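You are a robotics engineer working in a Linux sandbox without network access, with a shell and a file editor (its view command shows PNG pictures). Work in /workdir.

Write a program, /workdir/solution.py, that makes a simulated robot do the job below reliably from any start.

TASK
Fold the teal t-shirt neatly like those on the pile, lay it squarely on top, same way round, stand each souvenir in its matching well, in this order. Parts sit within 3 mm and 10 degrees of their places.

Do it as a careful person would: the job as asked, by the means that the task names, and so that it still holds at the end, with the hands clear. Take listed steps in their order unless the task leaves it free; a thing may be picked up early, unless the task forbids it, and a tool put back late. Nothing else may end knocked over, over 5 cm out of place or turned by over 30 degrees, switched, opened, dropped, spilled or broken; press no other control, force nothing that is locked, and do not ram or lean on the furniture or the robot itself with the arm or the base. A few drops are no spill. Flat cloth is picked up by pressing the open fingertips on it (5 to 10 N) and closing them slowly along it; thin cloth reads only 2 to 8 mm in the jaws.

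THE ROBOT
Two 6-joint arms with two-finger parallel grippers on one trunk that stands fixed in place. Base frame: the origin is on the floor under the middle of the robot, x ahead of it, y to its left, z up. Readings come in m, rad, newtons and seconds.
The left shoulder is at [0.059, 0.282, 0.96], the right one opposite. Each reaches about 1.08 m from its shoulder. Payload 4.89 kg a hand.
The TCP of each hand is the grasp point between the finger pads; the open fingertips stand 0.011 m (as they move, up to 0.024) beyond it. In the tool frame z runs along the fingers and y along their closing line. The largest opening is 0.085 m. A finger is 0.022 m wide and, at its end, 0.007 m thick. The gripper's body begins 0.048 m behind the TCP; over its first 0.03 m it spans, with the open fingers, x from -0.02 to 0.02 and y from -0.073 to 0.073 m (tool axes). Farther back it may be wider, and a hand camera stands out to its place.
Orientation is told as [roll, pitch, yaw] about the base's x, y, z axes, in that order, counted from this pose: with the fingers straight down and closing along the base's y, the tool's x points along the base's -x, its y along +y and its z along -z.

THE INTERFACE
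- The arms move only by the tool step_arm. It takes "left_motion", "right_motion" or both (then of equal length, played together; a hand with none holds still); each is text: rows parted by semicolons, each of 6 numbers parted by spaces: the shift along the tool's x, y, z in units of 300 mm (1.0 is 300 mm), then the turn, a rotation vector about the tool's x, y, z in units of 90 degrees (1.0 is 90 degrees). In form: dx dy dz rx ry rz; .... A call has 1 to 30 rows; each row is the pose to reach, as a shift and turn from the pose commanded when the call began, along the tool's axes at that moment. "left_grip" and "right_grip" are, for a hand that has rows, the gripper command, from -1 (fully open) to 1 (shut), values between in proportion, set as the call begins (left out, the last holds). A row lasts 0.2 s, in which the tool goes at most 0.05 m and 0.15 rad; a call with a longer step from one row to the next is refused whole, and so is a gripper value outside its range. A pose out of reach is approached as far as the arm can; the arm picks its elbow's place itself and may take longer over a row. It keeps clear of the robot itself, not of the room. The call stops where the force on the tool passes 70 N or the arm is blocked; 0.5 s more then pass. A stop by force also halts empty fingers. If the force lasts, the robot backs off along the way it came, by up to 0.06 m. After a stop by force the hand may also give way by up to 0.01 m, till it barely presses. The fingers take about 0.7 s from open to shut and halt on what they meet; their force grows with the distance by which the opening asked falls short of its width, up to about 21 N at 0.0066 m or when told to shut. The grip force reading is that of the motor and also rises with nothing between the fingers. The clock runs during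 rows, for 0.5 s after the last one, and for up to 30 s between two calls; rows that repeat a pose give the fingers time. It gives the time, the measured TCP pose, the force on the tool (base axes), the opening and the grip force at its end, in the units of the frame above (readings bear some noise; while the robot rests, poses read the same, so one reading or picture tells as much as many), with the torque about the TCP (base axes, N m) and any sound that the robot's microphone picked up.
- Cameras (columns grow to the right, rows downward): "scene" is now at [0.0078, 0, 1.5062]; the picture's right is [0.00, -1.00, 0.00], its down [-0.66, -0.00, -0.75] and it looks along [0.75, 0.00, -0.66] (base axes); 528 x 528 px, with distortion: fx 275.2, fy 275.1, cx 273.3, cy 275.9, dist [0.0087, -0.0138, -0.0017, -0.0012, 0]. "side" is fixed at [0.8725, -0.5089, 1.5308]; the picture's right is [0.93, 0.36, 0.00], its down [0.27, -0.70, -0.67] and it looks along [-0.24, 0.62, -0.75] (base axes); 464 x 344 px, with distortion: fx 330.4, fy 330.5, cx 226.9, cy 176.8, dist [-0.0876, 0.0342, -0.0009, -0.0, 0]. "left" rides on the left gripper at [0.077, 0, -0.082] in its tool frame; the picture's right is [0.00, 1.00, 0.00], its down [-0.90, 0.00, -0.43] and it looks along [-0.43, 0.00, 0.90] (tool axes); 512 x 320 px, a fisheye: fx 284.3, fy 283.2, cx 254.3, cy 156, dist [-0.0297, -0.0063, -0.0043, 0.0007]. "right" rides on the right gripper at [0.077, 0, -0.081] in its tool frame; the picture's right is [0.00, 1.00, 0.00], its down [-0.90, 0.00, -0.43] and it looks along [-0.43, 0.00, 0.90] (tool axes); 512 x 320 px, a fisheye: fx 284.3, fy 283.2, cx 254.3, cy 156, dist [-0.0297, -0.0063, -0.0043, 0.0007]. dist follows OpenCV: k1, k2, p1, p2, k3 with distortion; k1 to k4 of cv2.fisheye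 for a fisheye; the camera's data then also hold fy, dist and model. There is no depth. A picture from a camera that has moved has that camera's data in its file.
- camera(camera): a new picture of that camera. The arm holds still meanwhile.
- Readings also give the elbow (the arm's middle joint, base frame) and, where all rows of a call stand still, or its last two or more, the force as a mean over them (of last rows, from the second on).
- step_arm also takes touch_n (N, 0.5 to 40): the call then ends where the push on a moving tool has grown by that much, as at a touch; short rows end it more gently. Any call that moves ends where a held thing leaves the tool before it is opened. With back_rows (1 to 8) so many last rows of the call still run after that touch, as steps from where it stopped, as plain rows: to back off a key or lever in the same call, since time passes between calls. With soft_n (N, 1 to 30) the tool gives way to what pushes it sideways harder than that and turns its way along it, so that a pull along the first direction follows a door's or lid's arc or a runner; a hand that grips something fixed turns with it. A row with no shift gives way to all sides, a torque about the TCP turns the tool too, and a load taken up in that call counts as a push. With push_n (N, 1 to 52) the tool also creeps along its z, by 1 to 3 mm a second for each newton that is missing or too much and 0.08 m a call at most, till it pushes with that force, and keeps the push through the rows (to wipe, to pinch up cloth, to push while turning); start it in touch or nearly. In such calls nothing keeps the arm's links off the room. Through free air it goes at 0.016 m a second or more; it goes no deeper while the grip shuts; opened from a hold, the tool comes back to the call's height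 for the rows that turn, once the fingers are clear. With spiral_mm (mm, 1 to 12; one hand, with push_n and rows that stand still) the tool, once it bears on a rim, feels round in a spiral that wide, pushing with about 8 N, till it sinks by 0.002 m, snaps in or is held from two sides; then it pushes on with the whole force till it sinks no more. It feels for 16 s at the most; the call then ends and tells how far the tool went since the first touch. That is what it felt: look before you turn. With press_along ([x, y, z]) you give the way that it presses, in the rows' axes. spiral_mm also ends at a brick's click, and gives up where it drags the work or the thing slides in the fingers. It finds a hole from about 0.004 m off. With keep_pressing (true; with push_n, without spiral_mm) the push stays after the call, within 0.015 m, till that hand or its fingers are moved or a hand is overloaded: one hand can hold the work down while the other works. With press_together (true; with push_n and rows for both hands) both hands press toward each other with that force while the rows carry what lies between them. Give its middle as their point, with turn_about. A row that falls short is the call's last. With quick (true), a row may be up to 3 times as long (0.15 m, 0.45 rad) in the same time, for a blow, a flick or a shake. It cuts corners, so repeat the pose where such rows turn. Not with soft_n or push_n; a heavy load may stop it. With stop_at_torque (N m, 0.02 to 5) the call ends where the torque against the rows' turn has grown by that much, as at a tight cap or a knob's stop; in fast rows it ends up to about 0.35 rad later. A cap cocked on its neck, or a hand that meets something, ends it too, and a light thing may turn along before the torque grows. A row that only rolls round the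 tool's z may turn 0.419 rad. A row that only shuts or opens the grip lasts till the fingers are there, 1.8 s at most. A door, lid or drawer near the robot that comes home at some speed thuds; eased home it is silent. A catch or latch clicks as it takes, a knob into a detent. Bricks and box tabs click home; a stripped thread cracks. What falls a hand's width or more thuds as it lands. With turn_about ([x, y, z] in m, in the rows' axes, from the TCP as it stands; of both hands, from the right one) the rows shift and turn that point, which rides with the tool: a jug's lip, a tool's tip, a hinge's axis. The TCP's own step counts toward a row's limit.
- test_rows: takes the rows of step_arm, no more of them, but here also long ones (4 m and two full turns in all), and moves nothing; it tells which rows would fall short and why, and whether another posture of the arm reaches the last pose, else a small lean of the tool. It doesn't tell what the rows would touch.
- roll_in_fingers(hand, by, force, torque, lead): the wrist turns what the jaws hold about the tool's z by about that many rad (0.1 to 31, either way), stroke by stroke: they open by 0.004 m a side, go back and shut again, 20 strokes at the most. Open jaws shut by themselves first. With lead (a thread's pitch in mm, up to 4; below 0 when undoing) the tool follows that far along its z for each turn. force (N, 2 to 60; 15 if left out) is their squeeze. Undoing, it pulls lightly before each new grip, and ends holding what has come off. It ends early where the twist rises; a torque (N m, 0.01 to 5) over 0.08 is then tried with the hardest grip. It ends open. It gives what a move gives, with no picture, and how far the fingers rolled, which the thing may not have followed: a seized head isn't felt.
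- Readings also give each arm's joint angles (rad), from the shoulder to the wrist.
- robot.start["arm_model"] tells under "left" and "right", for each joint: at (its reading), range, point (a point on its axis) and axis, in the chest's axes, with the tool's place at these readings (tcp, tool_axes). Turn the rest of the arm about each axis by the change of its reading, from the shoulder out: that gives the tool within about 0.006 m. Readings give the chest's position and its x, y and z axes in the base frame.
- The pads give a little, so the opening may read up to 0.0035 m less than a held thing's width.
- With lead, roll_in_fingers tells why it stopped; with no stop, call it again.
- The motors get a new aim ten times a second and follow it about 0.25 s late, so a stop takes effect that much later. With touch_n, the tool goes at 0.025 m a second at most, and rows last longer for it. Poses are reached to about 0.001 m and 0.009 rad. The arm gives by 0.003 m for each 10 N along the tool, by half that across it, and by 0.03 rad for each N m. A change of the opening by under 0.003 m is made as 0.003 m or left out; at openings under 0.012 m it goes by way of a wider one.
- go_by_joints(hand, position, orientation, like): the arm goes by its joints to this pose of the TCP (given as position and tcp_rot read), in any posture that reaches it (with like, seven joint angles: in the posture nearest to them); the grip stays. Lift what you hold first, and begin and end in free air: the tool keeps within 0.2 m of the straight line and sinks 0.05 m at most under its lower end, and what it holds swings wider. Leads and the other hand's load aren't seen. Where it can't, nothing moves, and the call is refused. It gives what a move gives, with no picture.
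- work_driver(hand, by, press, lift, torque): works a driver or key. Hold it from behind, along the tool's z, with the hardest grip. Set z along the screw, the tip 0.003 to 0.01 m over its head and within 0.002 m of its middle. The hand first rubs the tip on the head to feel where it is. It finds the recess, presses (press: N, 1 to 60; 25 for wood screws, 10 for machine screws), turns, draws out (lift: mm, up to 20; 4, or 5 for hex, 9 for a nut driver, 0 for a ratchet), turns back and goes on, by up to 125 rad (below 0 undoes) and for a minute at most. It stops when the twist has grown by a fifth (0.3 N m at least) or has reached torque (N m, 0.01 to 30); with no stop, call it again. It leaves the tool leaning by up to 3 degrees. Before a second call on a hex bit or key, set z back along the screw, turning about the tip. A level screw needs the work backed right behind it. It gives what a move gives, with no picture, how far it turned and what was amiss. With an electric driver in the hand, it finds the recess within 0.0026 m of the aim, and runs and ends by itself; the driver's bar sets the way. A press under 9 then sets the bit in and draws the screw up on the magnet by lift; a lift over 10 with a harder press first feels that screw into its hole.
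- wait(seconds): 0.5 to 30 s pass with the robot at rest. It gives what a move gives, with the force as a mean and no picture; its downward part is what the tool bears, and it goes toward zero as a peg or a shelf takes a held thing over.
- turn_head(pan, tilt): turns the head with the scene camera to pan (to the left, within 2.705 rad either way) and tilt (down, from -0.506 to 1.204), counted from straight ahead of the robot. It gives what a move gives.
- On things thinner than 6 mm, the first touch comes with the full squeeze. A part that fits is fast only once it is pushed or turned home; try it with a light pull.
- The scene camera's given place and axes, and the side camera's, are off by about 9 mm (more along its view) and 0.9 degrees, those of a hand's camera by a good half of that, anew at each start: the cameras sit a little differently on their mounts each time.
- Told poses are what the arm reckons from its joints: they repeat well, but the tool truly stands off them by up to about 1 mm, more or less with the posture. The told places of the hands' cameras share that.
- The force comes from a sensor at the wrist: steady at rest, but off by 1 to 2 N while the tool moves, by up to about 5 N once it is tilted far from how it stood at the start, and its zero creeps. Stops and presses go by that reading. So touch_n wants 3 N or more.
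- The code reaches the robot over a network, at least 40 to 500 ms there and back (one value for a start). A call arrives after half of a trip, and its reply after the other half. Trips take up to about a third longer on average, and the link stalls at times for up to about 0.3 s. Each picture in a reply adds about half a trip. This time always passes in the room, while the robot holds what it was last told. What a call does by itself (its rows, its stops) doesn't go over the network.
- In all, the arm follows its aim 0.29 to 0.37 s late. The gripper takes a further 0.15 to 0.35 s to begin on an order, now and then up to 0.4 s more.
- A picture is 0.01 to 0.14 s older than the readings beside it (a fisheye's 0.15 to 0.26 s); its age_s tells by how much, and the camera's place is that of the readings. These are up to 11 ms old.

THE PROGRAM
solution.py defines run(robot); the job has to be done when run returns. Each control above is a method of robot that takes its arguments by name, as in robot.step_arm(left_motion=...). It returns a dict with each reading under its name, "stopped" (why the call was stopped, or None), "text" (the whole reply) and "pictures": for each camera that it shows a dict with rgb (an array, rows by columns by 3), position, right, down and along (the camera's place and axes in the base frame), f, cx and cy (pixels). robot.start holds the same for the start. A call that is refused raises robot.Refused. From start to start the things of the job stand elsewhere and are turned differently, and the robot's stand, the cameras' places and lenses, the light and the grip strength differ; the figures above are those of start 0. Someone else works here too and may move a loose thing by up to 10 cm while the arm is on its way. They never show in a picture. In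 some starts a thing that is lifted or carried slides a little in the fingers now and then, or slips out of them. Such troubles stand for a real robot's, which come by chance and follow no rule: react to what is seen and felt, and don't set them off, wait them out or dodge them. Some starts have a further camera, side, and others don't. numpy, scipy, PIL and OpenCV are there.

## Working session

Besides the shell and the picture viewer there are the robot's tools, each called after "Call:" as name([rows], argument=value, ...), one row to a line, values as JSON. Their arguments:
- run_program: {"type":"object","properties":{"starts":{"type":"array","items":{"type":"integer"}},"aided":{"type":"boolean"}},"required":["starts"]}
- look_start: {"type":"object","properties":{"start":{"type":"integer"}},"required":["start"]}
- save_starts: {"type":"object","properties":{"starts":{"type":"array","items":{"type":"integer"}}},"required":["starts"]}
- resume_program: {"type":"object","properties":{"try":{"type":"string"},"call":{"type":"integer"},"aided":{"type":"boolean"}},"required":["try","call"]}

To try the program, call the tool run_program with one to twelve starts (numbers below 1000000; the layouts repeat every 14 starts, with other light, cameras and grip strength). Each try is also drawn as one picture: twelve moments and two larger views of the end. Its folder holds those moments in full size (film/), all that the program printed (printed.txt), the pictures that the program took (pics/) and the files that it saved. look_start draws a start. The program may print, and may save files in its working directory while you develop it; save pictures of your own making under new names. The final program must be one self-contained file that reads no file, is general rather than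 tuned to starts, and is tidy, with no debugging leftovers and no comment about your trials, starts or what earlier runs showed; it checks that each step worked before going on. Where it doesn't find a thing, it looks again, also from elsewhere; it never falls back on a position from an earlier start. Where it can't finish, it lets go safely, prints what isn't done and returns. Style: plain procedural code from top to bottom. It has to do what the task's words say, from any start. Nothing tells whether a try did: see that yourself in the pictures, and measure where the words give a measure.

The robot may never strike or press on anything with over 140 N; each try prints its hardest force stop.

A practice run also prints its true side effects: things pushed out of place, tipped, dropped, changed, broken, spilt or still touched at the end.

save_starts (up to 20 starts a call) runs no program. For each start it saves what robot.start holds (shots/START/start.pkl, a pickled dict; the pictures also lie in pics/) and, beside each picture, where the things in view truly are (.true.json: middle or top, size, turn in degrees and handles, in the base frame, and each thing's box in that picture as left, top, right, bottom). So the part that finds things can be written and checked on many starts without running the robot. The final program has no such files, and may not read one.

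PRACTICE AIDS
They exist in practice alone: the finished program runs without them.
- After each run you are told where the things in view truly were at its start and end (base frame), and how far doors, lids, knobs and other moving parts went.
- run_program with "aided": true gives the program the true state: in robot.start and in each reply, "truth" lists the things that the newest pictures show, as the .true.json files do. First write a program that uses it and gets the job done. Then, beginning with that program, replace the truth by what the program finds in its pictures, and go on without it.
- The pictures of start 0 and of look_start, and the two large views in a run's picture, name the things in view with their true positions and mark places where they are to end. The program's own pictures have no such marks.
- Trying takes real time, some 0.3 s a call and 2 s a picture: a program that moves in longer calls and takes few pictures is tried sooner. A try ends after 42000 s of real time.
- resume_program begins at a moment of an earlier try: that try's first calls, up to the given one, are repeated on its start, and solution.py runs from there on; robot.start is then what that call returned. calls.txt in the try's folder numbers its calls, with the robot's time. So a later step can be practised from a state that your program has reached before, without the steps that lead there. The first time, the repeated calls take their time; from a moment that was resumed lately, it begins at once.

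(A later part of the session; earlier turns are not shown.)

```bash
cd /workdir; python3 dev/convert.py '026_*' && python3 dev/judge.py '026_*'
```

```text
026_start54 ready6 clear18 rope7 spread2 hem2 sides6 half2 fetch2 result1 return2 seat-30
026_start55 ready5 clear12 rope7 spread2 hem2 sides6 half2 fetch2 result1 return2 seat-17
026_start56 ready6 clear10 rope7 spread2 hem2 sides6 half2 fetch3 result1 return2 seat-17
026_start57 ready5 clear21
026_start58 ready5 clear14 rope7 spread2 hem2 sides6 half2 fetch2 result1 return2 seat-17
026_start59 ready5 clear12 rope7 spread2 hem2 sides6 half2 fetch2 result1 return2 seat-17
026_start60 ready6 clear17 rope7 spread2 hem2 sides6 half2 fetch2 result1 return2 seat-17
026_start61 ready5 clear12 rope7 spread2 hem2 sides6 half2 fetch3 result1 return2 seat-17
026_start62 ready10 clear25 rope7 spread2 hem2 sides6 half2 fetch3 result1 return2 seat-22
026_start63 ready5 clear71
026_start64 ready6 clear10 rope7 spread2 hem2 sides6 half2 fetch3 result1 return2 seat-23
026_start65 ready5 clear10 rope7 spread2 hem2 sides6 half2 fetch3 result1 return2 seat-18
026_start54    neat? 0.194 0.219 0.214 0.886  x -0.122 0.117 y -0.106 0.107   square? [ 0.    -0.001] -0.05 0.003 807 True [ 0.7  -0.26  0.2 ]
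026_start55    neat? 0.188 0.225 0.205 0.881  x -0.124 0.119 y -0.112 0.108   square? [0.002 0.004] -0.052 0.012 793 True [ 0.79 -0.3   0.63]
026_start56    neat? 0.197 0.221 0.211 0.912  x -0.124 0.121 y -0.105 0.108   square? [0.002 0.001] -0.052 -0.005 747 True [ 0.84 -0.25  0.6 ]
026_start57 no result
026_start58    neat? 0.177 0.222 0.201 0.888  x -0.121 0.125 y -0.111 0.104   square? [0.003 0.003] -0.052 0.0 799 True [ 0.72 -0.27  0.27]
026_start59    neat? 0.193 0.229 0.218 0.869  x -0.124 0.121 y -0.102 0.115   square? [0.002 0.008] -0.046 -0.001 761 True [ 0.71 -0.26  0.29]
026_start60    neat? 0.182 0.225 0.22 0.855  x -0.124 0.115 y -0.102 0.116   square? [0.002 0.008] -0.048 0.003 775 True [ 0.81 -0.25  0.17]
026_start61    neat? 0.195 0.223 0.211 0.873  x -0.119 0.123 y -0.103 0.117   square? [0.001 0.009] -0.049 0.001 762 True [ 0.73 -0.26  0.4 ]
026_start62    neat? 0.198 0.216 0.213 0.895  x -0.119 0.119 y -0.101 0.120   square? [-0.003  0.012] -0.052 -0.007 763 True [ 0.82 -0.28  0.52]
026_start63 no result
026_start64    neat? 0.192 0.224 0.208 0.907  x -0.126 0.124 y -0.117 0.105   square? [0.004 0.01 ] -0.052 -0.003 755 True [ 0.69 -0.22  0.06]
026_start65    neat? 0.178 0.232 0.2 0.896  x -0.123 0.123 y -0.103 0.109   square? [0.001 0.001] -0.044 0.012 790 True [ 0.73 -0.3   0.59]
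```

View /workdir/v/a.png

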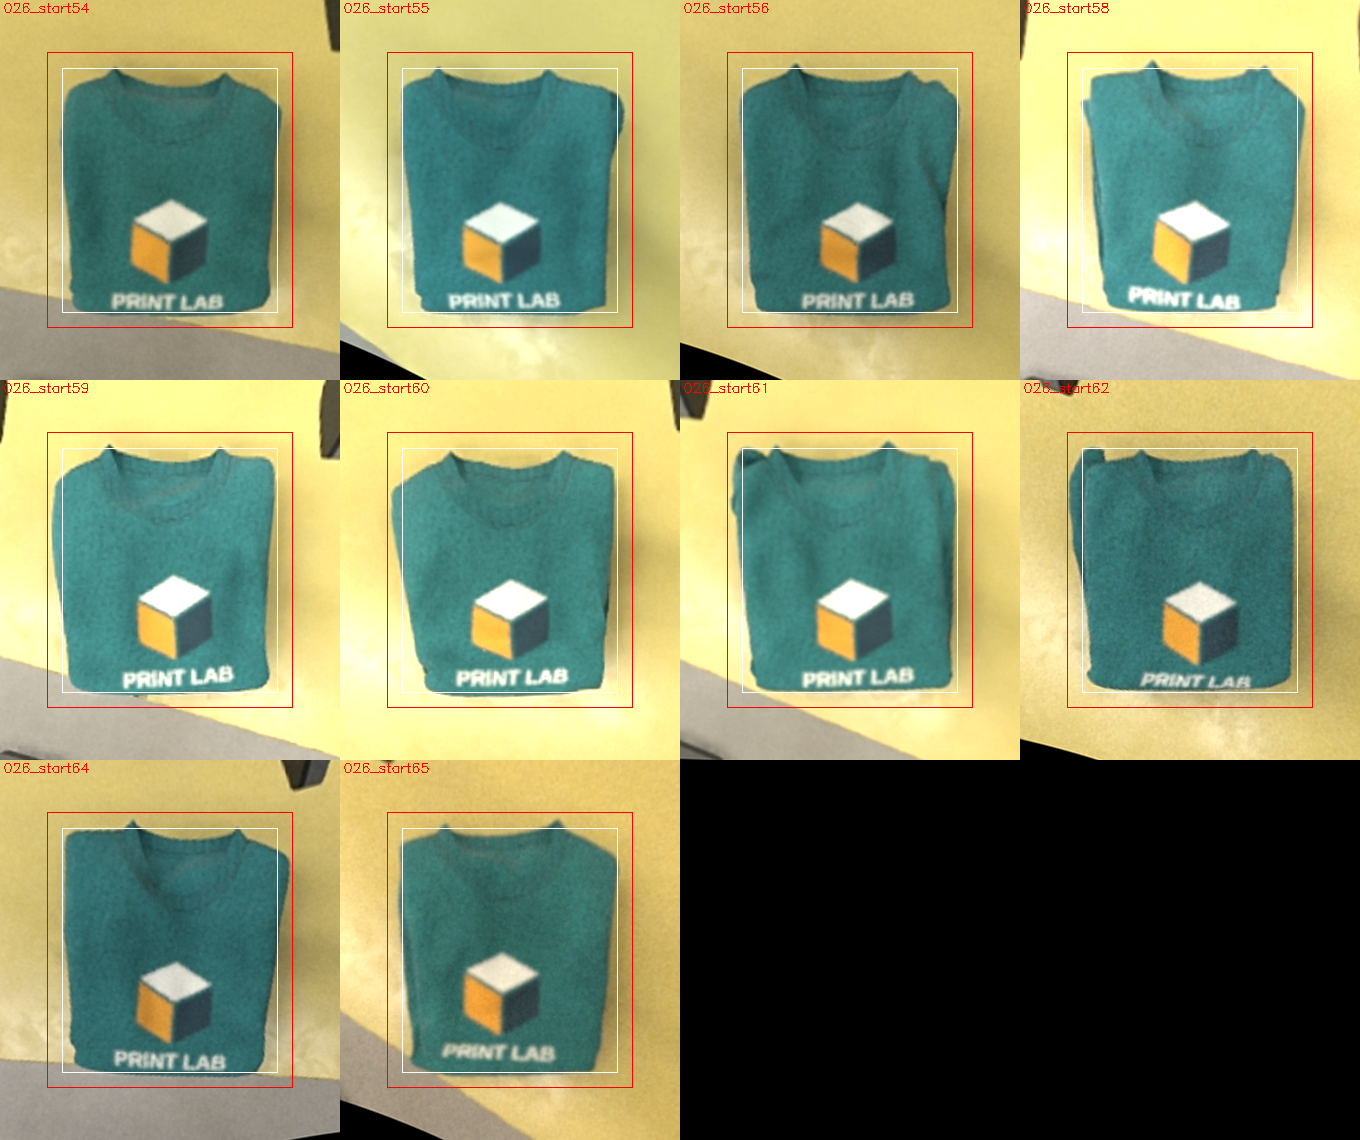

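```bash
cd /workdir; cat src/d_carry.py
```

```text
# ---------------------------------------------------------------- finding and moving rigid things

VIEWPOINTS = [(0.68, 0.22), (0.68, 0.0), (0.86, 0.3), (0.84, 0.05), (0.66, 0.42), (0.68, -0.22), (0.84, -0.2),
              (0.8, 0.5)]


def make_way(hand):
    """Send the other hand to its rest."""
    other = OTHER[hand]
    if np.linalg.norm(aim(other)[0] - rest_pose(other)[0]) > 0.05:
        travel({other: rest_pose(other)}, 0.9)


def view_from(x, y):
    """A picture of the table from a hand above this place."""
    hand = 'left' if y > -0.1 else 'right'
    make_way(hand)
    spot = vec(x, y, 1.0)
    yaw = 0.5 * outward(hand, spot)
    travel({hand: (spot, down(yaw, max(least_tilt(hand, spot, yaw) or 0, 0.05)))}, 0.9, {hand: WIDE}, settle=2)
    return photo(hand)


def looking_at(hand, point, height, yaw=None, aside=0.3):
    """The steepest pose from which a hand's camera, so high over a point, sees it clear of the fingers."""
    yaw = outward(hand, point) if yaw is None else yaw
    for lean in np.arange(0.2, 1.2, 0.05):
        axes = down(yaw, lean - aside)
        pose = point + (UP - heading(yaw) * np.tan(lean)) * height - axes @ vec(0.077, 0, -0.082), axes
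        if reachable(hand, *pose):
            break
    return pose


def survey(names):
    """Look from one place after another till the named souvenirs, or the stand, have been seen."""
    missing = list(names)
    for x, y in VIEWPOINTS:
        picture = view_from(x, y)
        for name in list(missing):
            found = find_stand(picture) if name == 'stand' else find_souvenir(picture, name)
            if found is not None:
                state[name] = found
                missing.remove(name)
                compare(name)  #D
        if not missing:
            return
    raise Setback('cannot find the ' + ' and the '.join(missing))


def hand_hull(gap):
    """Points on the fingers, the gripper's body and its camera, in tool axes."""
    sections = ((tip_depth(gap), 0.0075, 0.011), (0.005, 0.009, 0.011), (-0.012, 0.014, 0.011), (-0.025, 0.03, 0.015),
                (-0.045, 0.04, 0.02))
    fingers = [(x * half, s * (gap / 2 + y * out), z) for z, out, half in sections
               for s in (-1, 1) for x in (-1, 0, 1) for y in (0, 0.5, 1)]
    body = [(x, y, -0.06) for x in (-0.035, 0, 0.035) for y in (-0.04, 0, 0.04)]
    camera = [(x, y, z) for x, z in ((0.059, -0.07), (0.095, -0.088), (0.082, -0.117), (0.077, -0.079))
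              for y in (-0.02, 0, 0.02)]
    return np.array(fingers + body + camera)


def obstacles(skip):
    """What stands on the table, as rows of x, y, yaw, half length, half width and top."""
    rows = [(*state['stand'], STAND_SIZE[0] / 2, STAND_SIZE[1] / 2, STAND_TOP)] if skip != 'stand' else []
    for name in SOUVENIRS:
        if name != skip:
            shape = resting(name, state[name]['rest'])[0]
            low, high = shape.min(axis=0), shape.max(axis=0)
            middle = placed((low + high) / 2, state[name]['where'], 0)
            rows.append((*middle[:2], state[name]['where'][2], *(high - low)[:2] / 2, state[name]['floor'] + high[2]))
    return np.array(rows + [(x, y, 0, 0.008, 0.008, TABLE + 0.022) for x, y in state['heap']])


def room(points, boxes):
    """How far the points stay clear of the boxes and of the table."""
    x, y = points[:, :1] - boxes[:, 0], points[:, 1:2] - boxes[:, 1]
    cos, sin = np.cos(boxes[:, 2]), np.sin(boxes[:, 2])
    beside = np.maximum(np.abs(x * cos + y * sin) - boxes[:, 3], np.abs(y * cos - x * sin) - boxes[:, 4])
    return min(np.maximum(beside, 2.5 * (points[:, 2:] - boxes[:, 5])).min(), 2.5 * (points[:, 2].min() - TABLE))


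def middle_of(name, spot):
    """The middle of a souvenir at a spot."""
    origin, axes = frame_of(name, spot)
    return origin + axes @ np.mean(SOUVENIRS[name]['shape'], axis=0)


def carried(pose, before, after):
    """Where a pose gets to when it rides with a frame from `before` to `after`."""
    turn = after[1] @ before[1].T
    return after[0] + turn @ (pose[0] - before[0]), turn @ pose[1]


def grasps(name):
    """Tool poses and widths that take a souvenir between level fingers, the most upright first."""
    part, (origin, axes) = SOUVENIRS[name], frame_of(name, state[name])
    widths = part['widths']
    middle = origin + axes[:, 2] * (part['grip'] + 0.008)
    lowest = state[name]['floor'] + (part['grip'] if state[name]['rest'] is UPRIGHT else 0.003)
    for tilt in (0, 0.15, -0.15, 0.3, -0.3, 0.45, -0.45, 0.6, -0.6, 0.72, -0.72, -0.85, -1.0):
        for k in range(0, 24, 6 if len(widths) == 2 else 1):
            closing, width = axes @ heading(k * np.pi / 12), widths[k // 6 % len(widths)]
            if abs(closing[2]) < 0.05:
                tool = down(bearing(closing) - np.pi / 2, tilt)
                tip = middle + tool[:, 2] * 0.008
                tip[2] = max(tip[2], lowest + 0.011 * abs(np.sin(tilt)))
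                yield tips_at(tip, tool, width), width


def backed(pose, length=0.065):
    """The pose drawn back along the fingers."""
    return pose[0] - pose[1][:, 2] * length, pose[1]


def serves(hand, pose, rise):
    """Whether a hand reaches a pose and so far above it, clear of the table and of the other arm at rest."""
    p, axes = pose
    return (SIDE[hand] * p[1] > -0.2 and axes[2, 2] < -0.55
            and reachable(hand, p, axes) and reachable(hand, p + UP * rise, axes))


def plan_carry(name, spots):
    """The roomiest and most upright way to take a souvenir to one of the spots (best first), or None."""
    boxes, here, best = obstacles(name), frame_of(name, state[name]), None
    for pick, width in grasps(name):
        tilt = np.arccos(np.clip(-pick[1][2, 2], -1, 1))
        if best and best['score'] > 1.2 - tilt:
            break
        able = [hand for hand in HANDS if serves(hand, pick, 0.03)]
        gap = max(width, 0.028 * (name == 'pawn')) + 0.014
        clear = room(pick[0] + hand_hull(gap) @ pick[1].T, boxes) if able else -1
        for rank, spot in enumerate(spots if clear > -0.012 else []):
            put = carried(pick, here, frame_of(name, spot))
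            for hand in able:
                if serves(hand, put, 0.06):
                    least = min(clear, room(put[0] + hand_hull(width + 0.008) @ put[1].T, boxes), 0.006)
                    rolls = abs(posture(hand, *pick)[3]) + abs(posture(hand, *put)[3])
                    score = 240 * least - tilt - 0.05 * rolls - 0.02 * rank
                    if least > (0.0005 if 'well' in spot else -0.012) and (not best or score > best['score']):
                        best = dict(score=score, hand=hand, pick=pick, put=put, width=width, gap=gap, spot=spot)
            if best and best['spot'] is spot and best['pick'] is pick:
                break
    return best


def free_spots(name, xs, ys, nearest, rest=UPRIGHT, yaws=None):
    """Places on the table with room for a souvenir and the fingers, nearest to a point first."""
    boxes = obstacles(name)
    places = [vec(x, y, TABLE + 0.05) for x in xs for y in ys]
    boxes[:, 5] = 2.0
    places = sorted((p for p in places if room(p[None], boxes) > 0.042), key=lambda p: dist(p, nearest))[:10]
    return [dict(where=vec(p[0], p[1], yaw), rest=rest, floor=TABLE) for p in places
            for yaw in ([state[name]['where'][2]] if yaws is None else yaws)]


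def plan_step(name, spots):
    """A carry to the spots, or else one that stands the souvenir up or brings it where both hands reach."""
    now = state[name]
    # Far away it is seen at too flat an angle for a grasp that is true enough for its well.
    too_far = now['where'][0] >= 0.96 and any('well' in spot for spot in spots)
    direct = now['rest'] is UPRIGHT and now['floor'] == TABLE and not too_far
    plan = plan_carry(name, spots) if direct else None
    middle = np.arange(state['near'] + 0.065, 0.86, 0.025), np.arange(-0.08, 0.36, 0.025)
    turns = np.arange(8) * np.pi / 4
    if now['rest'] is not UPRIGHT:
        # One that stands on its head is turned over in two steps, by way of its side.
        rest = UPRIGHT if now['rest'][2, 2] > -0.9 else spin(SOUVENIRS[name]['falls'][0])
        plan = plan_carry(name, free_spots(name, *middle, (0.75, 0.15), rest, turns))
    if plan is None:
        # A toppled one is laid with its foot away from the robot, so that tilted fingers can stand it up.
        foot = bearing(-now['rest'][:, 2]) if now['rest'] is not UPRIGHT else None
        yaws = now['where'][2] + vec(0.7, -0.7, 0) if foot is None else -foot + vec(0, -0.5, 0.5, -1.2, 1.2)
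        plan = plan_carry(name, free_spots(name, *middle, (0.75, 0.05), now['rest'], yaws))
    if plan is None:
        raise Setback('cannot reach the ' + name)
    return plan


def holding(hand, width):
    """Whether the fingers have closed on something of this width."""
    return abs(opening(hand) - width) < 0.0045


def take(name, plan):
    """Look at a souvenir from close by and grasp it. Returns the tool's pose, or None if that has to be redone."""
    hand, planned = plan['hand'], frame_of(name, state[name])
    make_way(hand)
    travel({hand: backed(plan['pick'])}, 0.84, {hand: plan['gap']}, settle=2)
    found = find_souvenir(photo(hand), name)
    if found is None:
        relocate(name, hand)
        return None
    worse = found['misfit'] > 0.0012 > state[name]['misfit'] or state[name]['rest'] is not UPRIGHT
    if worse and dist(middle_of(name, found), middle_of(name, state[name])) < 0.012:
        found = state[name]
    elif len(SOUVENIRS[name]['widths']) == 1 and abs(found['rest'][2, 2]) > 0.9:
        found['where'][2] = state[name]['where'][2]
    elif found['rest'] is UPRIGHT:
        period = np.pi if name == 'house' else np.pi / 2
        found['where'][2] = state[name]['where'][2] + wrap(found['where'][2] - state[name]['where'][2], period)
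    state[name] = found
    compare(name)  #D
    seen = frame_of(name, found)
    if np.linalg.norm(seen[0] - planned[0]) > 0.012 or angle_between(seen[1], planned[1]) > 0.35:
        return None
    pick = carried(plan['pick'], planned, seen)
    move({hand: backed(pick, 0.04)}, 0.12)
    if move({hand: pick}, 0.025, touch_n=8):
        grip({hand: 0.0})
        log('took', name, opening(hand), force(hand))  #D
        if holding(hand, plan['width']):
            return pick
    let_go(hand, plan['gap'])
    return None


def let_go(hand, gap):
    """Open the fingers and draw them back."""
    grip({hand: gap}, 2)
    move({hand: backed(aim(hand))}, 0.2, settle=2)


def bring(hand, name, put, above=0.0):
    """Carry what the hand holds to above a pose, clear of all that stands along the way. Tells if it still holds it."""
    boxes, start, width = obstacles(name), aim(hand), opening(hand)
    way = np.linspace(start[0], put[0], 20)
    passed = [box[5] for box in boxes if min(dist(p, box) for p in way) < 0.06 + np.hypot(box[3], box[4])]
    height = max(passed + [TABLE]) + 0.015 + max(start[0][2] - state[name]['floor'], 0.04)
    travel({hand: raised(hand, put, max(height, put[0][2] + above))}, height, speed=0.22, settle=2)
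    return opening(hand) > width - 0.004


def set_down(hand, put):
    """Lower what the hand holds till it bears on something. Returns how far above the pose that was."""
    move({hand: (put[0] + UP * 0.012, put[1])}, 0.12)
    move({hand: (put[0] - UP * 0.005, put[1])}, 0.025, touch_n=4)
    return measured(hand)[0][2] - put[0][2]


def look_at_stand(hand, well=None):
    """Measure the stand anew from where the hand is. Tells whether it was seen, with the named well."""
    picture = photo(hand)
    where, wells = fit_stand(picture, state['stand'])
    log('stand wells', wells)  #D
    if not (well in wells if well else len(wells) >= max(3 - len(state['seated']), 1)):
        where = find_stand(picture)
    if where is not None:
        where[2] = state['stand'][2] + wrap(where[2] - state['stand'][2])
        state['stand'] = where
        compare('stand')  #D
    for name in state['seated']:
        state[name]['where'] = well_of(name)
    return where is not None


def insert(hand, name, put):
    """Lower a held souvenir into its well, feeling round for the well if it bears on the rim."""
    for _ in range(3):
        before = level(state['stand'], 0), spin(UP * state['stand'][2])
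        if not look_at_stand(hand, name):
            return False
        after = level(state['stand'], 0), spin(UP * state['stand'][2])
        put = carried(put, before, after)
        if dist(before[0], after[0]) < 0.01 or not reachable(hand, *put):
            break
        travel({hand: raised(hand, put, aim(hand)[0][2])}, aim(hand)[0][2], speed=0.2, settle=2)
    if not reachable(hand, *put):
        return False
    move({hand: (put[0] + UP * 0.045, put[1])}, 0.15)
    above = set_down(hand, put)
    log('insert', name, 'above', above, force(hand)); inspect(hand, name)  #D
    if name == 'pawn':
        # Held by its head, it would swivel if it were dragged, so it is lifted for each try.
        for way in np.radians([0, 180, 60, 240, 120, 300]):
            if above > 0.003:
                above = set_down(hand, (put[0] + put[1] @ heading(way) * [0.002, 0.002, 0], put[1]))
                log('tap', way, above); inspect(hand, name)  #D
    elif above > 0.003:
        play({hand: [aim(hand)] * 3}, push_n=8, spiral_mm=4, press_along=list(aim(hand)[1].T @ -UP))
        above = measured(hand)[0][2] - put[0][2]
        log('spiral', name, 'above', above, measured(hand)[0] - put[0], force(hand)); inspect(hand, name)  #D
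    return above < 0.003


def relocate(name, hand):
    """Find a souvenir again: from where the hand is, from above its last place, or else from all over the table."""
    found = find_souvenir(photo(hand), name)
    if found is None:
        travel({hand: looking_at(hand, level(aim(hand)[0], TABLE), 0.24)}, 0.86, {hand: WIDE}, settle=2)
        found = find_souvenir(photo(hand), name)
    if found is None:
        survey([name])
    else:
        state[name] = found
        compare(name)  #D


def carry(name, spots):
    """One step of a souvenir toward the spots: look, grasp, carry, set down, let go and look again."""
    if state[name]['rest'] is not UPRIGHT:
        middle = middle_of(name, state[name])
        hand = 'left' if middle[1] > -0.1 else 'right'
        make_way(hand)
        travel({hand: looking_at(hand, middle, 0.18)}, 0.86, {hand: WIDE}, settle=2)
        relocate(name, hand)
    plan = plan_step(name, spots)
    hand, spot = plan['hand'], plan['spot']
    log('plan', name, hand, plan['score'], 'tilt', [round(np.degrees(np.arccos(min(1, -plan[k][1][2, 2])))) for k in ('pick', 'put')], spot['where'], 'well' in spot)  #D
    pick = take(name, plan)
    if pick is None:
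        return
    put = carried(pick, frame_of(name, state[name]), frame_of(name, spot))
    held = bring(hand, name, put, 0.065 * ('well' in spot))
    inserted = held and 'well' in spot and insert(hand, name, put)
    if held and 'well' in spot and not inserted:
        move({hand: raised(hand, aim(hand), aim(hand)[0][2] + 0.03)}, 0.1)
        held, spot, put = bring(hand, name, pick), state[name], pick
    if not held:
        travel({hand: looking_at(hand, level(aim(hand)[0], TABLE), 0.24)}, 0.86, {hand: WIDE}, settle=2)
    else:
        if not inserted:
            set_down(hand, put)
        let_go(hand, plan['width'] + 0.009)
        state[name] = dict(spot, where=well_of(name) if inserted else spot['where'], misfit=0.002)
    if inserted and not looks_seated(photo(hand), name):
        travel({hand: looking_at(hand, level(well_of(name), STAND_TOP), 0.2)}, 0.86, {hand: WIDE}, settle=2)
        look_at_stand(hand)
        inserted = looks_seated(photo(hand), name)
    if inserted:
        state['seated'].append(name)
    else:
        relocate(name, hand)


def seat(name):
    """Stand a souvenir in its well."""
    for _ in range(10):
        well, count = well_of(name), {'house': 2, 'cube': 4, 'tower': 4}.get(name, 12)
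        yaws = sorted(well[2] + np.arange(count) * 2 * np.pi / count,
                      key=lambda yaw: abs(wrap(yaw - state[name]['where'][2])))
        carry(name, [dict(where=vec(*well[:2], yaw), rest=UPRIGHT, floor=STAND_TOP - WELL_DEPTH, well=True)
                     for yaw in yaws])
        if name in state['seated']:
            return
    raise Setback('the %s is not in its well' % name)


def stand_grasp(where, end, yaw, tilt):
    """The tool pose with one finger in the stand's middle well and the other beyond one of its ends."""
    tip = placed(vec(0, end * 0.0425, 0), where, TABLE + 0.0085 + 0.011 * abs(np.sin(tilt)))
    return tips_at(tip, down(where[2] + yaw, tilt), 0.06)


def plan_slide(goal):
    """The hand and the grasp that slide the stand farthest toward the goal, and how far that is."""
    here, boxes, plans = state['stand'], obstacles('stand'), []
    for hand, end, yaw, tilt in product(HANDS, (-1, 1), (0, np.pi), (0, 0.15, -0.15, 0.3, -0.3, 0.45, -0.45)):
        share = -0.1
        for trial in np.linspace(0, 1, 11):
            p, axes = stand_grasp(here + (goal - here) * trial, end, yaw, tilt)
            if not serves(hand, (p, axes), 0.02) or room(p + hand_hull(0.072) @ axes.T, boxes) < 0.003:
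                break
            share = trial
        if share > 0:
            roll = posture(hand, *stand_grasp(here, end, yaw, tilt))[3]
            plans.append((10 * share - abs(tilt) - 0.1 * abs(roll), hand, (end, yaw, tilt), share))
    if not plans:
        raise Setback('cannot reach the stand')
    return max(plans)[1:]


def slide_stand(goal, tolerance):
    """Slide the stand to (x, y, yaw)."""
    for _ in range(6):
        planned = state['stand']
        goal = vec(goal[0], goal[1], planned[2] + wrap(goal[2] - planned[2]))
        if dist(planned, goal) < tolerance and abs(goal[2] - planned[2]) < 10 * tolerance:
            return
        hand, grasp, share = plan_slide(goal)
        log('slide', hand, grasp, share)  #D
        make_way(hand)
        travel({hand: backed(stand_grasp(planned, *grasp), 0.08)}, 0.86, {hand: 0.072}, settle=2)
        if look_at_stand(hand) and dist(state['stand'], planned) < 0.015:
            pick, end = stand_grasp(state['stand'], *grasp), planned + (goal - planned) * share
            move({hand: [backed(pick, 0.04), backed(pick, 0.012)]}, 0.15)
            if move({hand: pick}, 0.025, touch_n=5):
                grip({hand: 0.0})
                log('stand held', opening(hand), force(hand))  #D
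                if holding(hand, 0.059):
                    move({hand: stand_grasp(end, *grasp)}, 0.15, 0.5)
                    state['stand'] = end
            let_go(hand, 0.072)
        if not look_at_stand(hand):
            survey(['stand'])
    raise Setback('the stand will not slide')


def lane_distance(p, a, b):
    """Distance of a point from the stretch between two others."""
    way = np.subtract(b[:2], a[:2])
    share = np.clip(np.subtract(p[:2], a[:2]) @ way / max(way @ way, 1e-9), 0, 1)
    return dist(p, a[:2] + way * share)


def clear_lane(goal, border):
    """Park at the near left every souvenir that is right of the border or in the stand's way to the goal."""
    def in_the_way(p, margin):
        return p[1] < border + margin or lane_distance(p, state['stand'], goal) < 0.11 + margin

    def freedom(name):
        return room(level(state[name]['where'], TABLE + 0.02)[None], obstacles(name) + [0, 0, 0, 0, 0, 1])

    for _ in range(20):
        names = [name for name in SOUVENIRS
                 if in_the_way(state[name]['where'], 0) or state[name]['rest'] is not UPRIGHT]
        if not names:
            return
        name = max(names, key=freedom)
        xs, ys = np.arange(state['near'] + 0.04, 1.0, 0.015), np.arange(border + 0.015, state['left'] - 0.04, 0.015)
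        spots = [spot for x in xs for spot in free_spots(name, [x], ys, (x, border))
                 if not in_the_way(spot['where'], 0.01)]
        carry(name, sorted(spots, key=lambda spot: dist(spot['where'], (state['near'], border + 0.05)))[:12])
    raise Setback('cannot clear the table')
```

View /workdir/runs/026_start63/film.png

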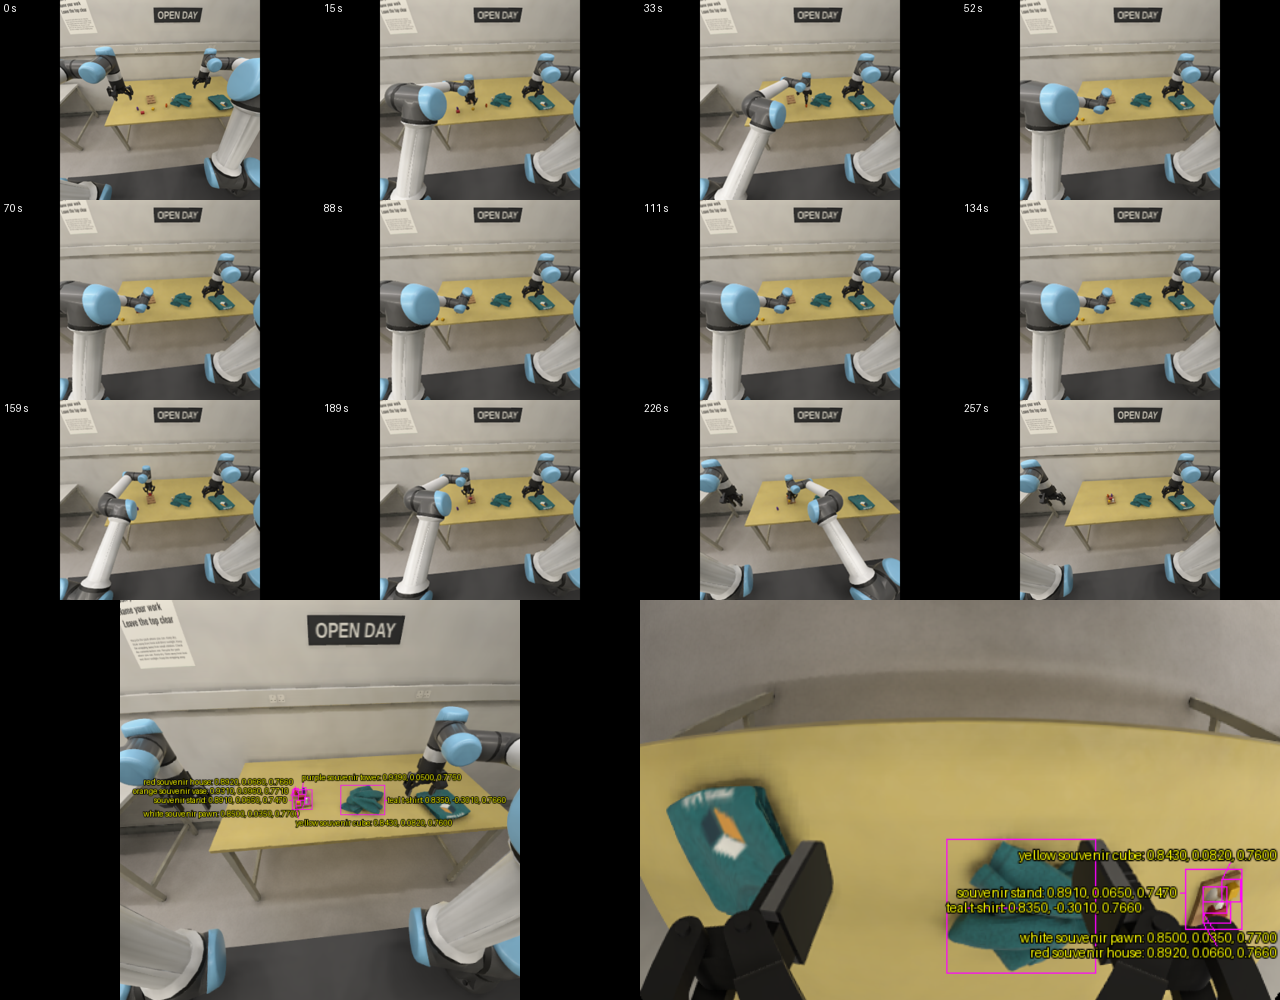

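```bash
cd /workdir; head -60 runs/026_start63/calls.txt | cut -c1-150; cat src/c_things.py
```

```text
1 1.8 s step_arm
2 1.9 s camera
3 2.0 s camera
4 4.9 s step_arm
5 5.1 s camera
6 5.2 s camera
7 7.7 s step_arm
8 10.1 s step_arm
9 10.2 s camera
10 12.4 s step_arm
11 12.6 s camera
12 15.3 s step_arm
13 15.4 s camera
14 16.6 s step_arm
15 19.0 s step_arm
16 20.9 s step_arm
17 24.1 s step_arm
18 25.5 s step_arm
19 27.1 s step_arm
20 28.7 s step_arm
21 30.2 s step_arm
22 30.3 s camera
23 33.3 s step_arm
24 33.5 s camera
25 34.5 s step_arm
26 36.9 s step_arm
27 38.6 s step_arm
28 42.6 s step_arm
29 44.0 s step_arm
30 45.6 s step_arm
31 47.1 s step_arm
32 48.7 s step_arm
33 48.8 s camera
34 52.4 s step_arm
35 52.5 s camera
36 52.7 s camera
37 55.3 s step_arm
38 55.4 s camera
39 58.2 s step_arm
40 58.3 s camera
41 58.5 s camera
42 61.1 s step_arm
43 61.2 s camera
44 64.0 s step_arm
45 64.2 s camera
46 64.4 s camera
47 67.0 s step_arm
48 67.1 s camera
49 70.0 s step_arm
50 70.0 s camera
51 70.2 s camera
52 72.9 s step_arm
53 73.0 s camera
54 75.8 s step_arm
55 75.9 s camera
56 76.1 s camera
57 78.8 s step_arm
58 78.9 s camera
59 81.7 s step_arm
60 81.8 s camera

# ---------------------------------------------------------------- the stand and the souvenirs

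def block(x, y, *heights):
    """The corners of a rectangle, at each of these heights."""
    return [(a * x / 2, b * y / 2, z) for z in heights for a in (-1, 1) for b in (-1, 1)]


def turned(*rings):
    """Points on rings given as (radius, height)."""
    return [(r * np.cos(a), r * np.sin(a), z) for r, z in rings for a in np.arange(16) * np.pi / 8]


STAND_SIZE, STAND_TOP, WELL_DEPTH = (0.096, 0.144), TABLE + 0.014, 0.006
UPRIGHT = np.eye(3)

# shape: corners of the hull, from the middle of the foot. widths: across x and y, or one for a round part.
# grip: height of the fingertips. well, hole: middle and size in the stand. falls: how it lies when toppled.
SOUVENIRS = {
    'house': dict(shape=block(0.036, 0.024, 0, 0.0225) + block(0.036, 0, 0.036), widths=(0.036, 0.024), grip=0.012,
                  well=(0, 0), hole=(0.0372, 0.0255), falls=[(1.571, 0, 0), (0, 1.571, 0)]),
    'cube': dict(shape=block(0.023, 0.023, 0, 0.025) + block(0.025, 0.025, 0.001, 0.024), widths=(0.025, 0.025),
                 grip=0.012, well=(0.0237, 0.0446), hole=(0.0265, 0.0265), falls=[]),
    'vase': dict(shape=turned((0.0097, 0), (0.013, 0.024), (0.0092, 0.046)), widths=(0.026,), grip=0.012,
                 well=(0.0237, -0.0446), hole=(0.0213,), falls=[(1.42, 0, 0), (3.1416, 0, 0)]),
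    'pawn': dict(shape=turned((0.0135, 0), (0.0135, 0.005), (0.0105, 0.037), (0.006, 0.0405), (0, 0.044)),
                 widths=(0.020,), grip=0.024, well=(-0.0217, 0.0446), hole=(0.0295,), falls=[(1.68, 0, 0)]),
    'tower': dict(shape=block(0.016, 0.016, 0, 0.040) + block(0, 0, 0.054), widths=(0.016, 0.016), grip=0.022,
                  well=(-0.0217, -0.0446), hole=(0.0175, 0.0175), falls=[(1.571, 0, 0)]),
}


def placed(points, where, z):
    """Points of a thing's own frame with the thing at (x, y, yaw) and the height z."""
    return np.asarray(points, float) @ spin(UP * where[2]).T + level(where, z)


def well_rims(names):
    """Points round the rims of these souvenirs' wells, and points a little onward, in the stand's frame."""
    points, onward = [], []
    for part in (SOUVENIRS[name] for name in names):
        for k in range(16):
            angle = k * np.pi / 8 if len(part['hole']) == 1 else k // 4 * np.pi / 2
            out, along = heading(angle), heading(angle - np.pi / 2)
            if len(part['hole']) == 1:
                point = out * part['hole'][0] / 2
            else:
                point = (out + along * (k % 4 - 1.5) * 0.45) * vec(*part['hole'], 0) / 2
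            points.append(point + vec(*part['well'], 0))
            onward.append(points[-1] + along * 0.001)
    return np.array(points), np.array(onward)


def top_view(picture, image, box, step, z):
    """An image as it lies on the level plane z, and the places of the cells. box is (x0, x1, y0, y1)."""
    xs, ys = np.arange(box[0], box[1], step), np.arange(box[2], box[3], step)
    places = np.stack(np.broadcast_arrays(xs[:, None], ys[None], z), -1)
    return sample(image, project(picture, places)), places


def fit_stand(picture, guess):
    """The stand's (x, y, yaw) near a guess, by the rims of its empty wells, and the names of the wells that fit."""
    def rims(names):
        points = well_rims(names)
        return lambda where: [project(picture, placed(p, where, STAND_TOP)) for p in points]

    names = [name for name in SOUVENIRS if name not in state['seated']]
    outline, points = rims(names), well_rims(names)[0]
    side = 1.5 * normals_of(*outline(guess))
    turns = (-0.08, -0.04, 0, 0.04, 0.08) if len(names) > 2 else (0,)
    trials = guess + np.array(list(product(np.arange(-7, 8) * 0.0016, np.arange(-7, 8) * 0.0016, turns)))
    pixels = project(picture, np.array([placed(points, where, STAND_TOP) for where in trials]))
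    contrast = np.clip(sample(picture['light'], pixels + side) - sample(picture['light'], pixels - side), -0.15, 0.15)
    where = trials[contrast.sum(axis=1).argmax()]
    for least in (0.6, 0.75):
        if names:
            likely, spread = vec(*where[:2], where[2] if names[1:] else guess[2]), vec(0.005, 0.005, 0.01)
            where, on_edge = edge_fit(picture['light'], rims(names), where, likely, spread, (3, 2, 1.5), 0.04)
            names = [name for name, share in zip(names, on_edge.reshape(-1, 16).mean(axis=1)) if share >= least]
    return where, names


def find_stand(picture):
    """The stand's (x, y, yaw), or None."""
    wood = (picture['red'] > 0.06) & (picture['red'] < 0.27) & (np.abs(picture['blue'] - 0.05) < 0.2)
    view, places = top_view(picture, wood & (picture['light'] > -0.8), (0.55, 1.25, -0.4, 0.7), 0.002, STAND_TOP)
    fits = []
    for patch in blobs(morph(morph(view > 0.5, cv2.MORPH_OPEN, 3), cv2.MORPH_CLOSE, 9), 1200)[:3]:
        middle, size, angle = cv2.minAreaRect(places[patch][:, :2].astype(np.float32))
        if 0.12 < max(size) < 0.19:
            yaw = np.radians(angle) + (np.pi / 2 if size[0] > size[1] else 0)
            fits += [fit_stand(picture, vec(*middle, yaw + flip)) for flip in (0, np.pi)]
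    where, wells = max(fits, key=lambda fit: len(fit[1]), default=(None, []))
    return where if len(wells) >= max(4 - len(state['seated']), 1) else None


def own_fingers(picture):
    """Where a hand camera sees its own fingers, with a margin."""
    dark = morph((picture['light'] < -0.85) & (np.abs(picture['red']) < 0.3), cv2.MORPH_OPEN, 3)
    fingers = sum((patch for patch in blobs(dark, 500) if patch[-1].any()), np.zeros(dark.shape)) > 0
    return morph(fingers, cv2.MORPH_DILATE, 7)


def teal(picture):
    """Where the picture shows the shirts' colour."""
    r, g, b = cv2.split(cv2.GaussianBlur(picture['rgb'].astype(np.float32), (0, 0), 0.7))
    return ((r < 0.72 * g - 1) & (r < 0.66 * b + 3) & (b > 0.72 * g)
            & (picture['blue'] < 0.62 - 0.1 * picture['red']) & (g > 14))


def masks_of(picture, name):
    """Where the picture shows a souvenir's colour; for the white pawn at several levels, to part it from glare."""
    red, blue, light = picture['red'], picture['blue'], picture['light']
    purple = (blue > 0.3) & (red > 0.03) & (red < 0.12 + 0.4 * blue)
    yellow = (blue < -0.2) & (red > 0.0) & (red < 0.2 - 0.15 * blue)
    if name == 'cube':
        return [yellow]
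    if name == 'tower':
        return [purple & ~own_fingers(picture)]
    if name == 'pawn':
        grey = (red < 0.03) & (red > -0.22) & (light > -0.6) & ~morph(own_fingers(picture), cv2.MORPH_DILATE, 7)
        return [grey & (blue > least) for least in (0.15, 0.2, 0.24, 0.28, 0.32)]
    house = morph((red + 0.3 * blue > 0.8) & ~purple, cv2.MORPH_OPEN, 5)
    vase = morph((red > 0.42) & (blue < -0.3) & (red < 0.8) & ~yellow, cv2.MORPH_OPEN, 5)
    far = [cv2.distanceTransform((~core).astype(np.uint8), cv2.DIST_L2, 3) for core in (house, vase)]
    mine, other = far if name == 'house' else far[::-1]
    return [(red > 0.27) & ~purple & ~yellow & (mine < other) & (mine < 45)]


def fit_silhouette(picture, patch, shape, z, yaws):
    """(misfit in m, (x, y, yaw)) of a convex shape on the level z whose silhouette is the patch."""
    ways = np.array([heading(a)[:2] for a in np.arange(24) * np.pi / 12]).T
    pixels = pixels_of(patch)
    reach = (pixels @ ways).max(axis=0)
    middle = on_level(picture, pixels.mean(axis=0), z + np.mean(shape, axis=0)[2])[0]

    def misses(values):
        return (project(picture, placed(shape, values, z + 0.0014)) @ ways).max(axis=0) + values[3] - reach

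    fits = []
    for yaw in yaws:
        guess = vec(middle[0], middle[1], yaw, -0.6)
        values = solve(misses, guess, guess, vec(0.02, 0.02, 1.0, 0.25), max(1.5, np.sqrt(len(pixels)) / 30), 5)
        misfit = np.sqrt(np.mean(misses(values) ** 2) + 0.25 * (values[3] - guess[3]) ** 2)
        fits.append((misfit * np.linalg.norm(middle - picture['position']) / picture['f'], tuple(values[:3])))
    return min(fits)


def resting(name, rest):
    """A souvenir's hull as it rests in the attitude `rest`, and how far that lifts the middle of its foot."""
    shape = np.array(SOUVENIRS[name]['shape']) @ rest.T
    return shape - UP * shape[:, 2].min(), -shape[:, 2].min()


def patches_of(picture, name):
    """The patches in a picture that have a souvenir's colour and about its size."""
    cloth = teal(picture)
    for patch in (p for mask in masks_of(picture, name) for p in blobs(morph(mask, cv2.MORPH_OPEN, 3), 50)[:20]):
        spot = on_level(picture, pixels_of(patch).mean(axis=0), TABLE + 0.02)[0]
        area = patch.sum() * (np.linalg.norm(spot - picture['position']) / picture['f']) ** 2
        if 0.5 < spot[0] < 1.25 and 0.00018 < area < 0.003 and not at_border(patch):
            rim = morph(patch, cv2.MORPH_DILATE, 15) & ~morph(patch, cv2.MORPH_DILATE, 7)
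            paler = np.median(picture['blue'][patch]) - np.median(picture['blue'][rim])
            if cloth[rim].mean() < 0.8 and (name != 'pawn' or paler > 0.13):
                yield patch


def floor_under(picture, patch):
    """The height of what a thing in the picture stands on: the stand or the table."""
    if 'stand' not in state:
        return TABLE
    spot = on_level(picture, pixels_of(patch).mean(axis=0), STAND_TOP + 0.015)[0]
    inside = np.abs((spot - level(state['stand'], 0)) @ spin(UP * state['stand'][2]))[:2] < np.array(STAND_SIZE) / 2
    return STAND_TOP if inside.all() else TABLE


def frame_of(name, spot):
    """Origin and axes of a souvenir at a spot."""
    origin = level(spot['where'], spot['floor'] + resting(name, spot['rest'])[1])
    return origin, spin(UP * spot['where'][2]) @ spot['rest']


def vase_doubt(picture, patch, spot):
    """How much speaks against the vase being this way round: its mouth is hollow and its neck slimmer than its foot."""
    origin, axes = frame_of('vase', spot)
    axis, view = axes[:, 2], unit(picture['position'] - origin - axes[:, 2] * 0.023)
    if abs(axis[2]) > 0.9:
        rings = origin + np.array(turned(*[(r, 0.046 * (axis[2] > 0)) for r in (0.003, 0.007, 0.008)])) @ axes.T
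        middle, *lip = sample(np.log(picture['rgb'][..., 0] + 6.0), project(picture, rings)).reshape(3, -1).mean(axis=1)
        return 0.0007 * (spot['misfit'] < 0.001 and (max(lip) - middle > 0.1) != (axis[2] > 0))
    across = np.linspace(-0.014, 0.014, 57)[:, None] * unit(np.cross(view, axis))
    foot, neck = (sample(patch, project(picture, origin + axis * z + across)).sum() * 0.0005 for z in (0.006, 0.04))
    if abs(axis @ view) < 0.45 and abs(neck - foot) > 0.001:
        return 0.0007 * (neck > foot)
    return 0.0007 * ('vase' in state and axis @ frame_of('vase', state['vase'])[1][:, 2] < -0.3)


def find_souvenir(picture, name):
    """A souvenir, upright or toppled: dict of where (x, y, yaw), rest, floor and misfit; or None."""
    part, fits = SOUVENIRS[name], []
    period = np.pi if name == 'house' else np.pi / 2 if len(part['widths']) == 2 else 0.1
    was_upright = name not in state or state[name]['rest'] is UPRIGHT
    for patch in patches_of(picture, name):
        floor = floor_under(picture, patch)
        for rest in [UPRIGHT] + [spin(fall) for fall in part['falls']]:
            for yaw in np.arange(0, period, np.pi / 6) if abs(rest[2, 2]) > 0.9 else np.arange(8) * np.pi / 4:
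                misfit, where = fit_silhouette(picture, patch, resting(name, rest)[0], floor, [yaw])
                misfit += 0.0003 * ((rest is UPRIGHT) != was_upright)
                fit = dict(where=vec(*where), rest=rest, floor=floor, misfit=misfit)
                fit['misfit'] += vase_doubt(picture, patch, fit) if name == 'vase' else 0
                fits.append(fit)
            if was_upright and min(fit['misfit'] for fit in fits) < 0.0005:
                break
    best = min(fits, key=lambda fit: fit['misfit'], default=None)
    may_lean = name in state and state[name]['floor'] > TABLE
    return best if best and best['misfit'] < (0.004 if may_lean else 0.0022) else None


def well_of(name):
    """(x, y, yaw) of a souvenir's well."""
    stand = state['stand']
    return vec(*placed(vec(*SOUVENIRS[name]['well'], 0), stand, 0)[:2], stand[2])


def looks_seated(picture, name):
    """Whether the picture shows the souvenir standing upright in its well."""
    well, shape = well_of(name), np.maximum(SOUVENIRS[name]['shape'], (-1, -1, WELL_DEPTH))
    fits = [fit_silhouette(picture, patch, shape, STAND_TOP - WELL_DEPTH, [well[2]])
            for patch in patches_of(picture, name)]
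    log('seated?', name, [(round(1000 * m, 2), round(1000 * dist(w, well), 1)) for m, w in fits])  #D
    most = 0.0014 if len(SOUVENIRS[name]['widths']) == 1 else 0.0007
    return any(misfit < most and dist(where, well) < 0.005 for misfit, where in fits)


def table_reach(picture, box, way):
    """How far the table's top goes on within a box, toward the robot or to the left."""
    bare = (np.abs(picture['red']) < 0.12) & (np.abs(picture['blue']) < 0.25) & (picture['light'] > -0.8)
    view, places = top_view(picture, bare, box, 0.003, TABLE)
    for top in blobs(morph(view > 0.5, cv2.MORPH_OPEN, 5), 100)[:1]:
        reach = np.where(top, places @ way, -np.inf).max(axis=int(way[1] != 0))
        return np.percentile(reach[np.isfinite(reach)], 60)
    raise Setback('cannot see the table')
```

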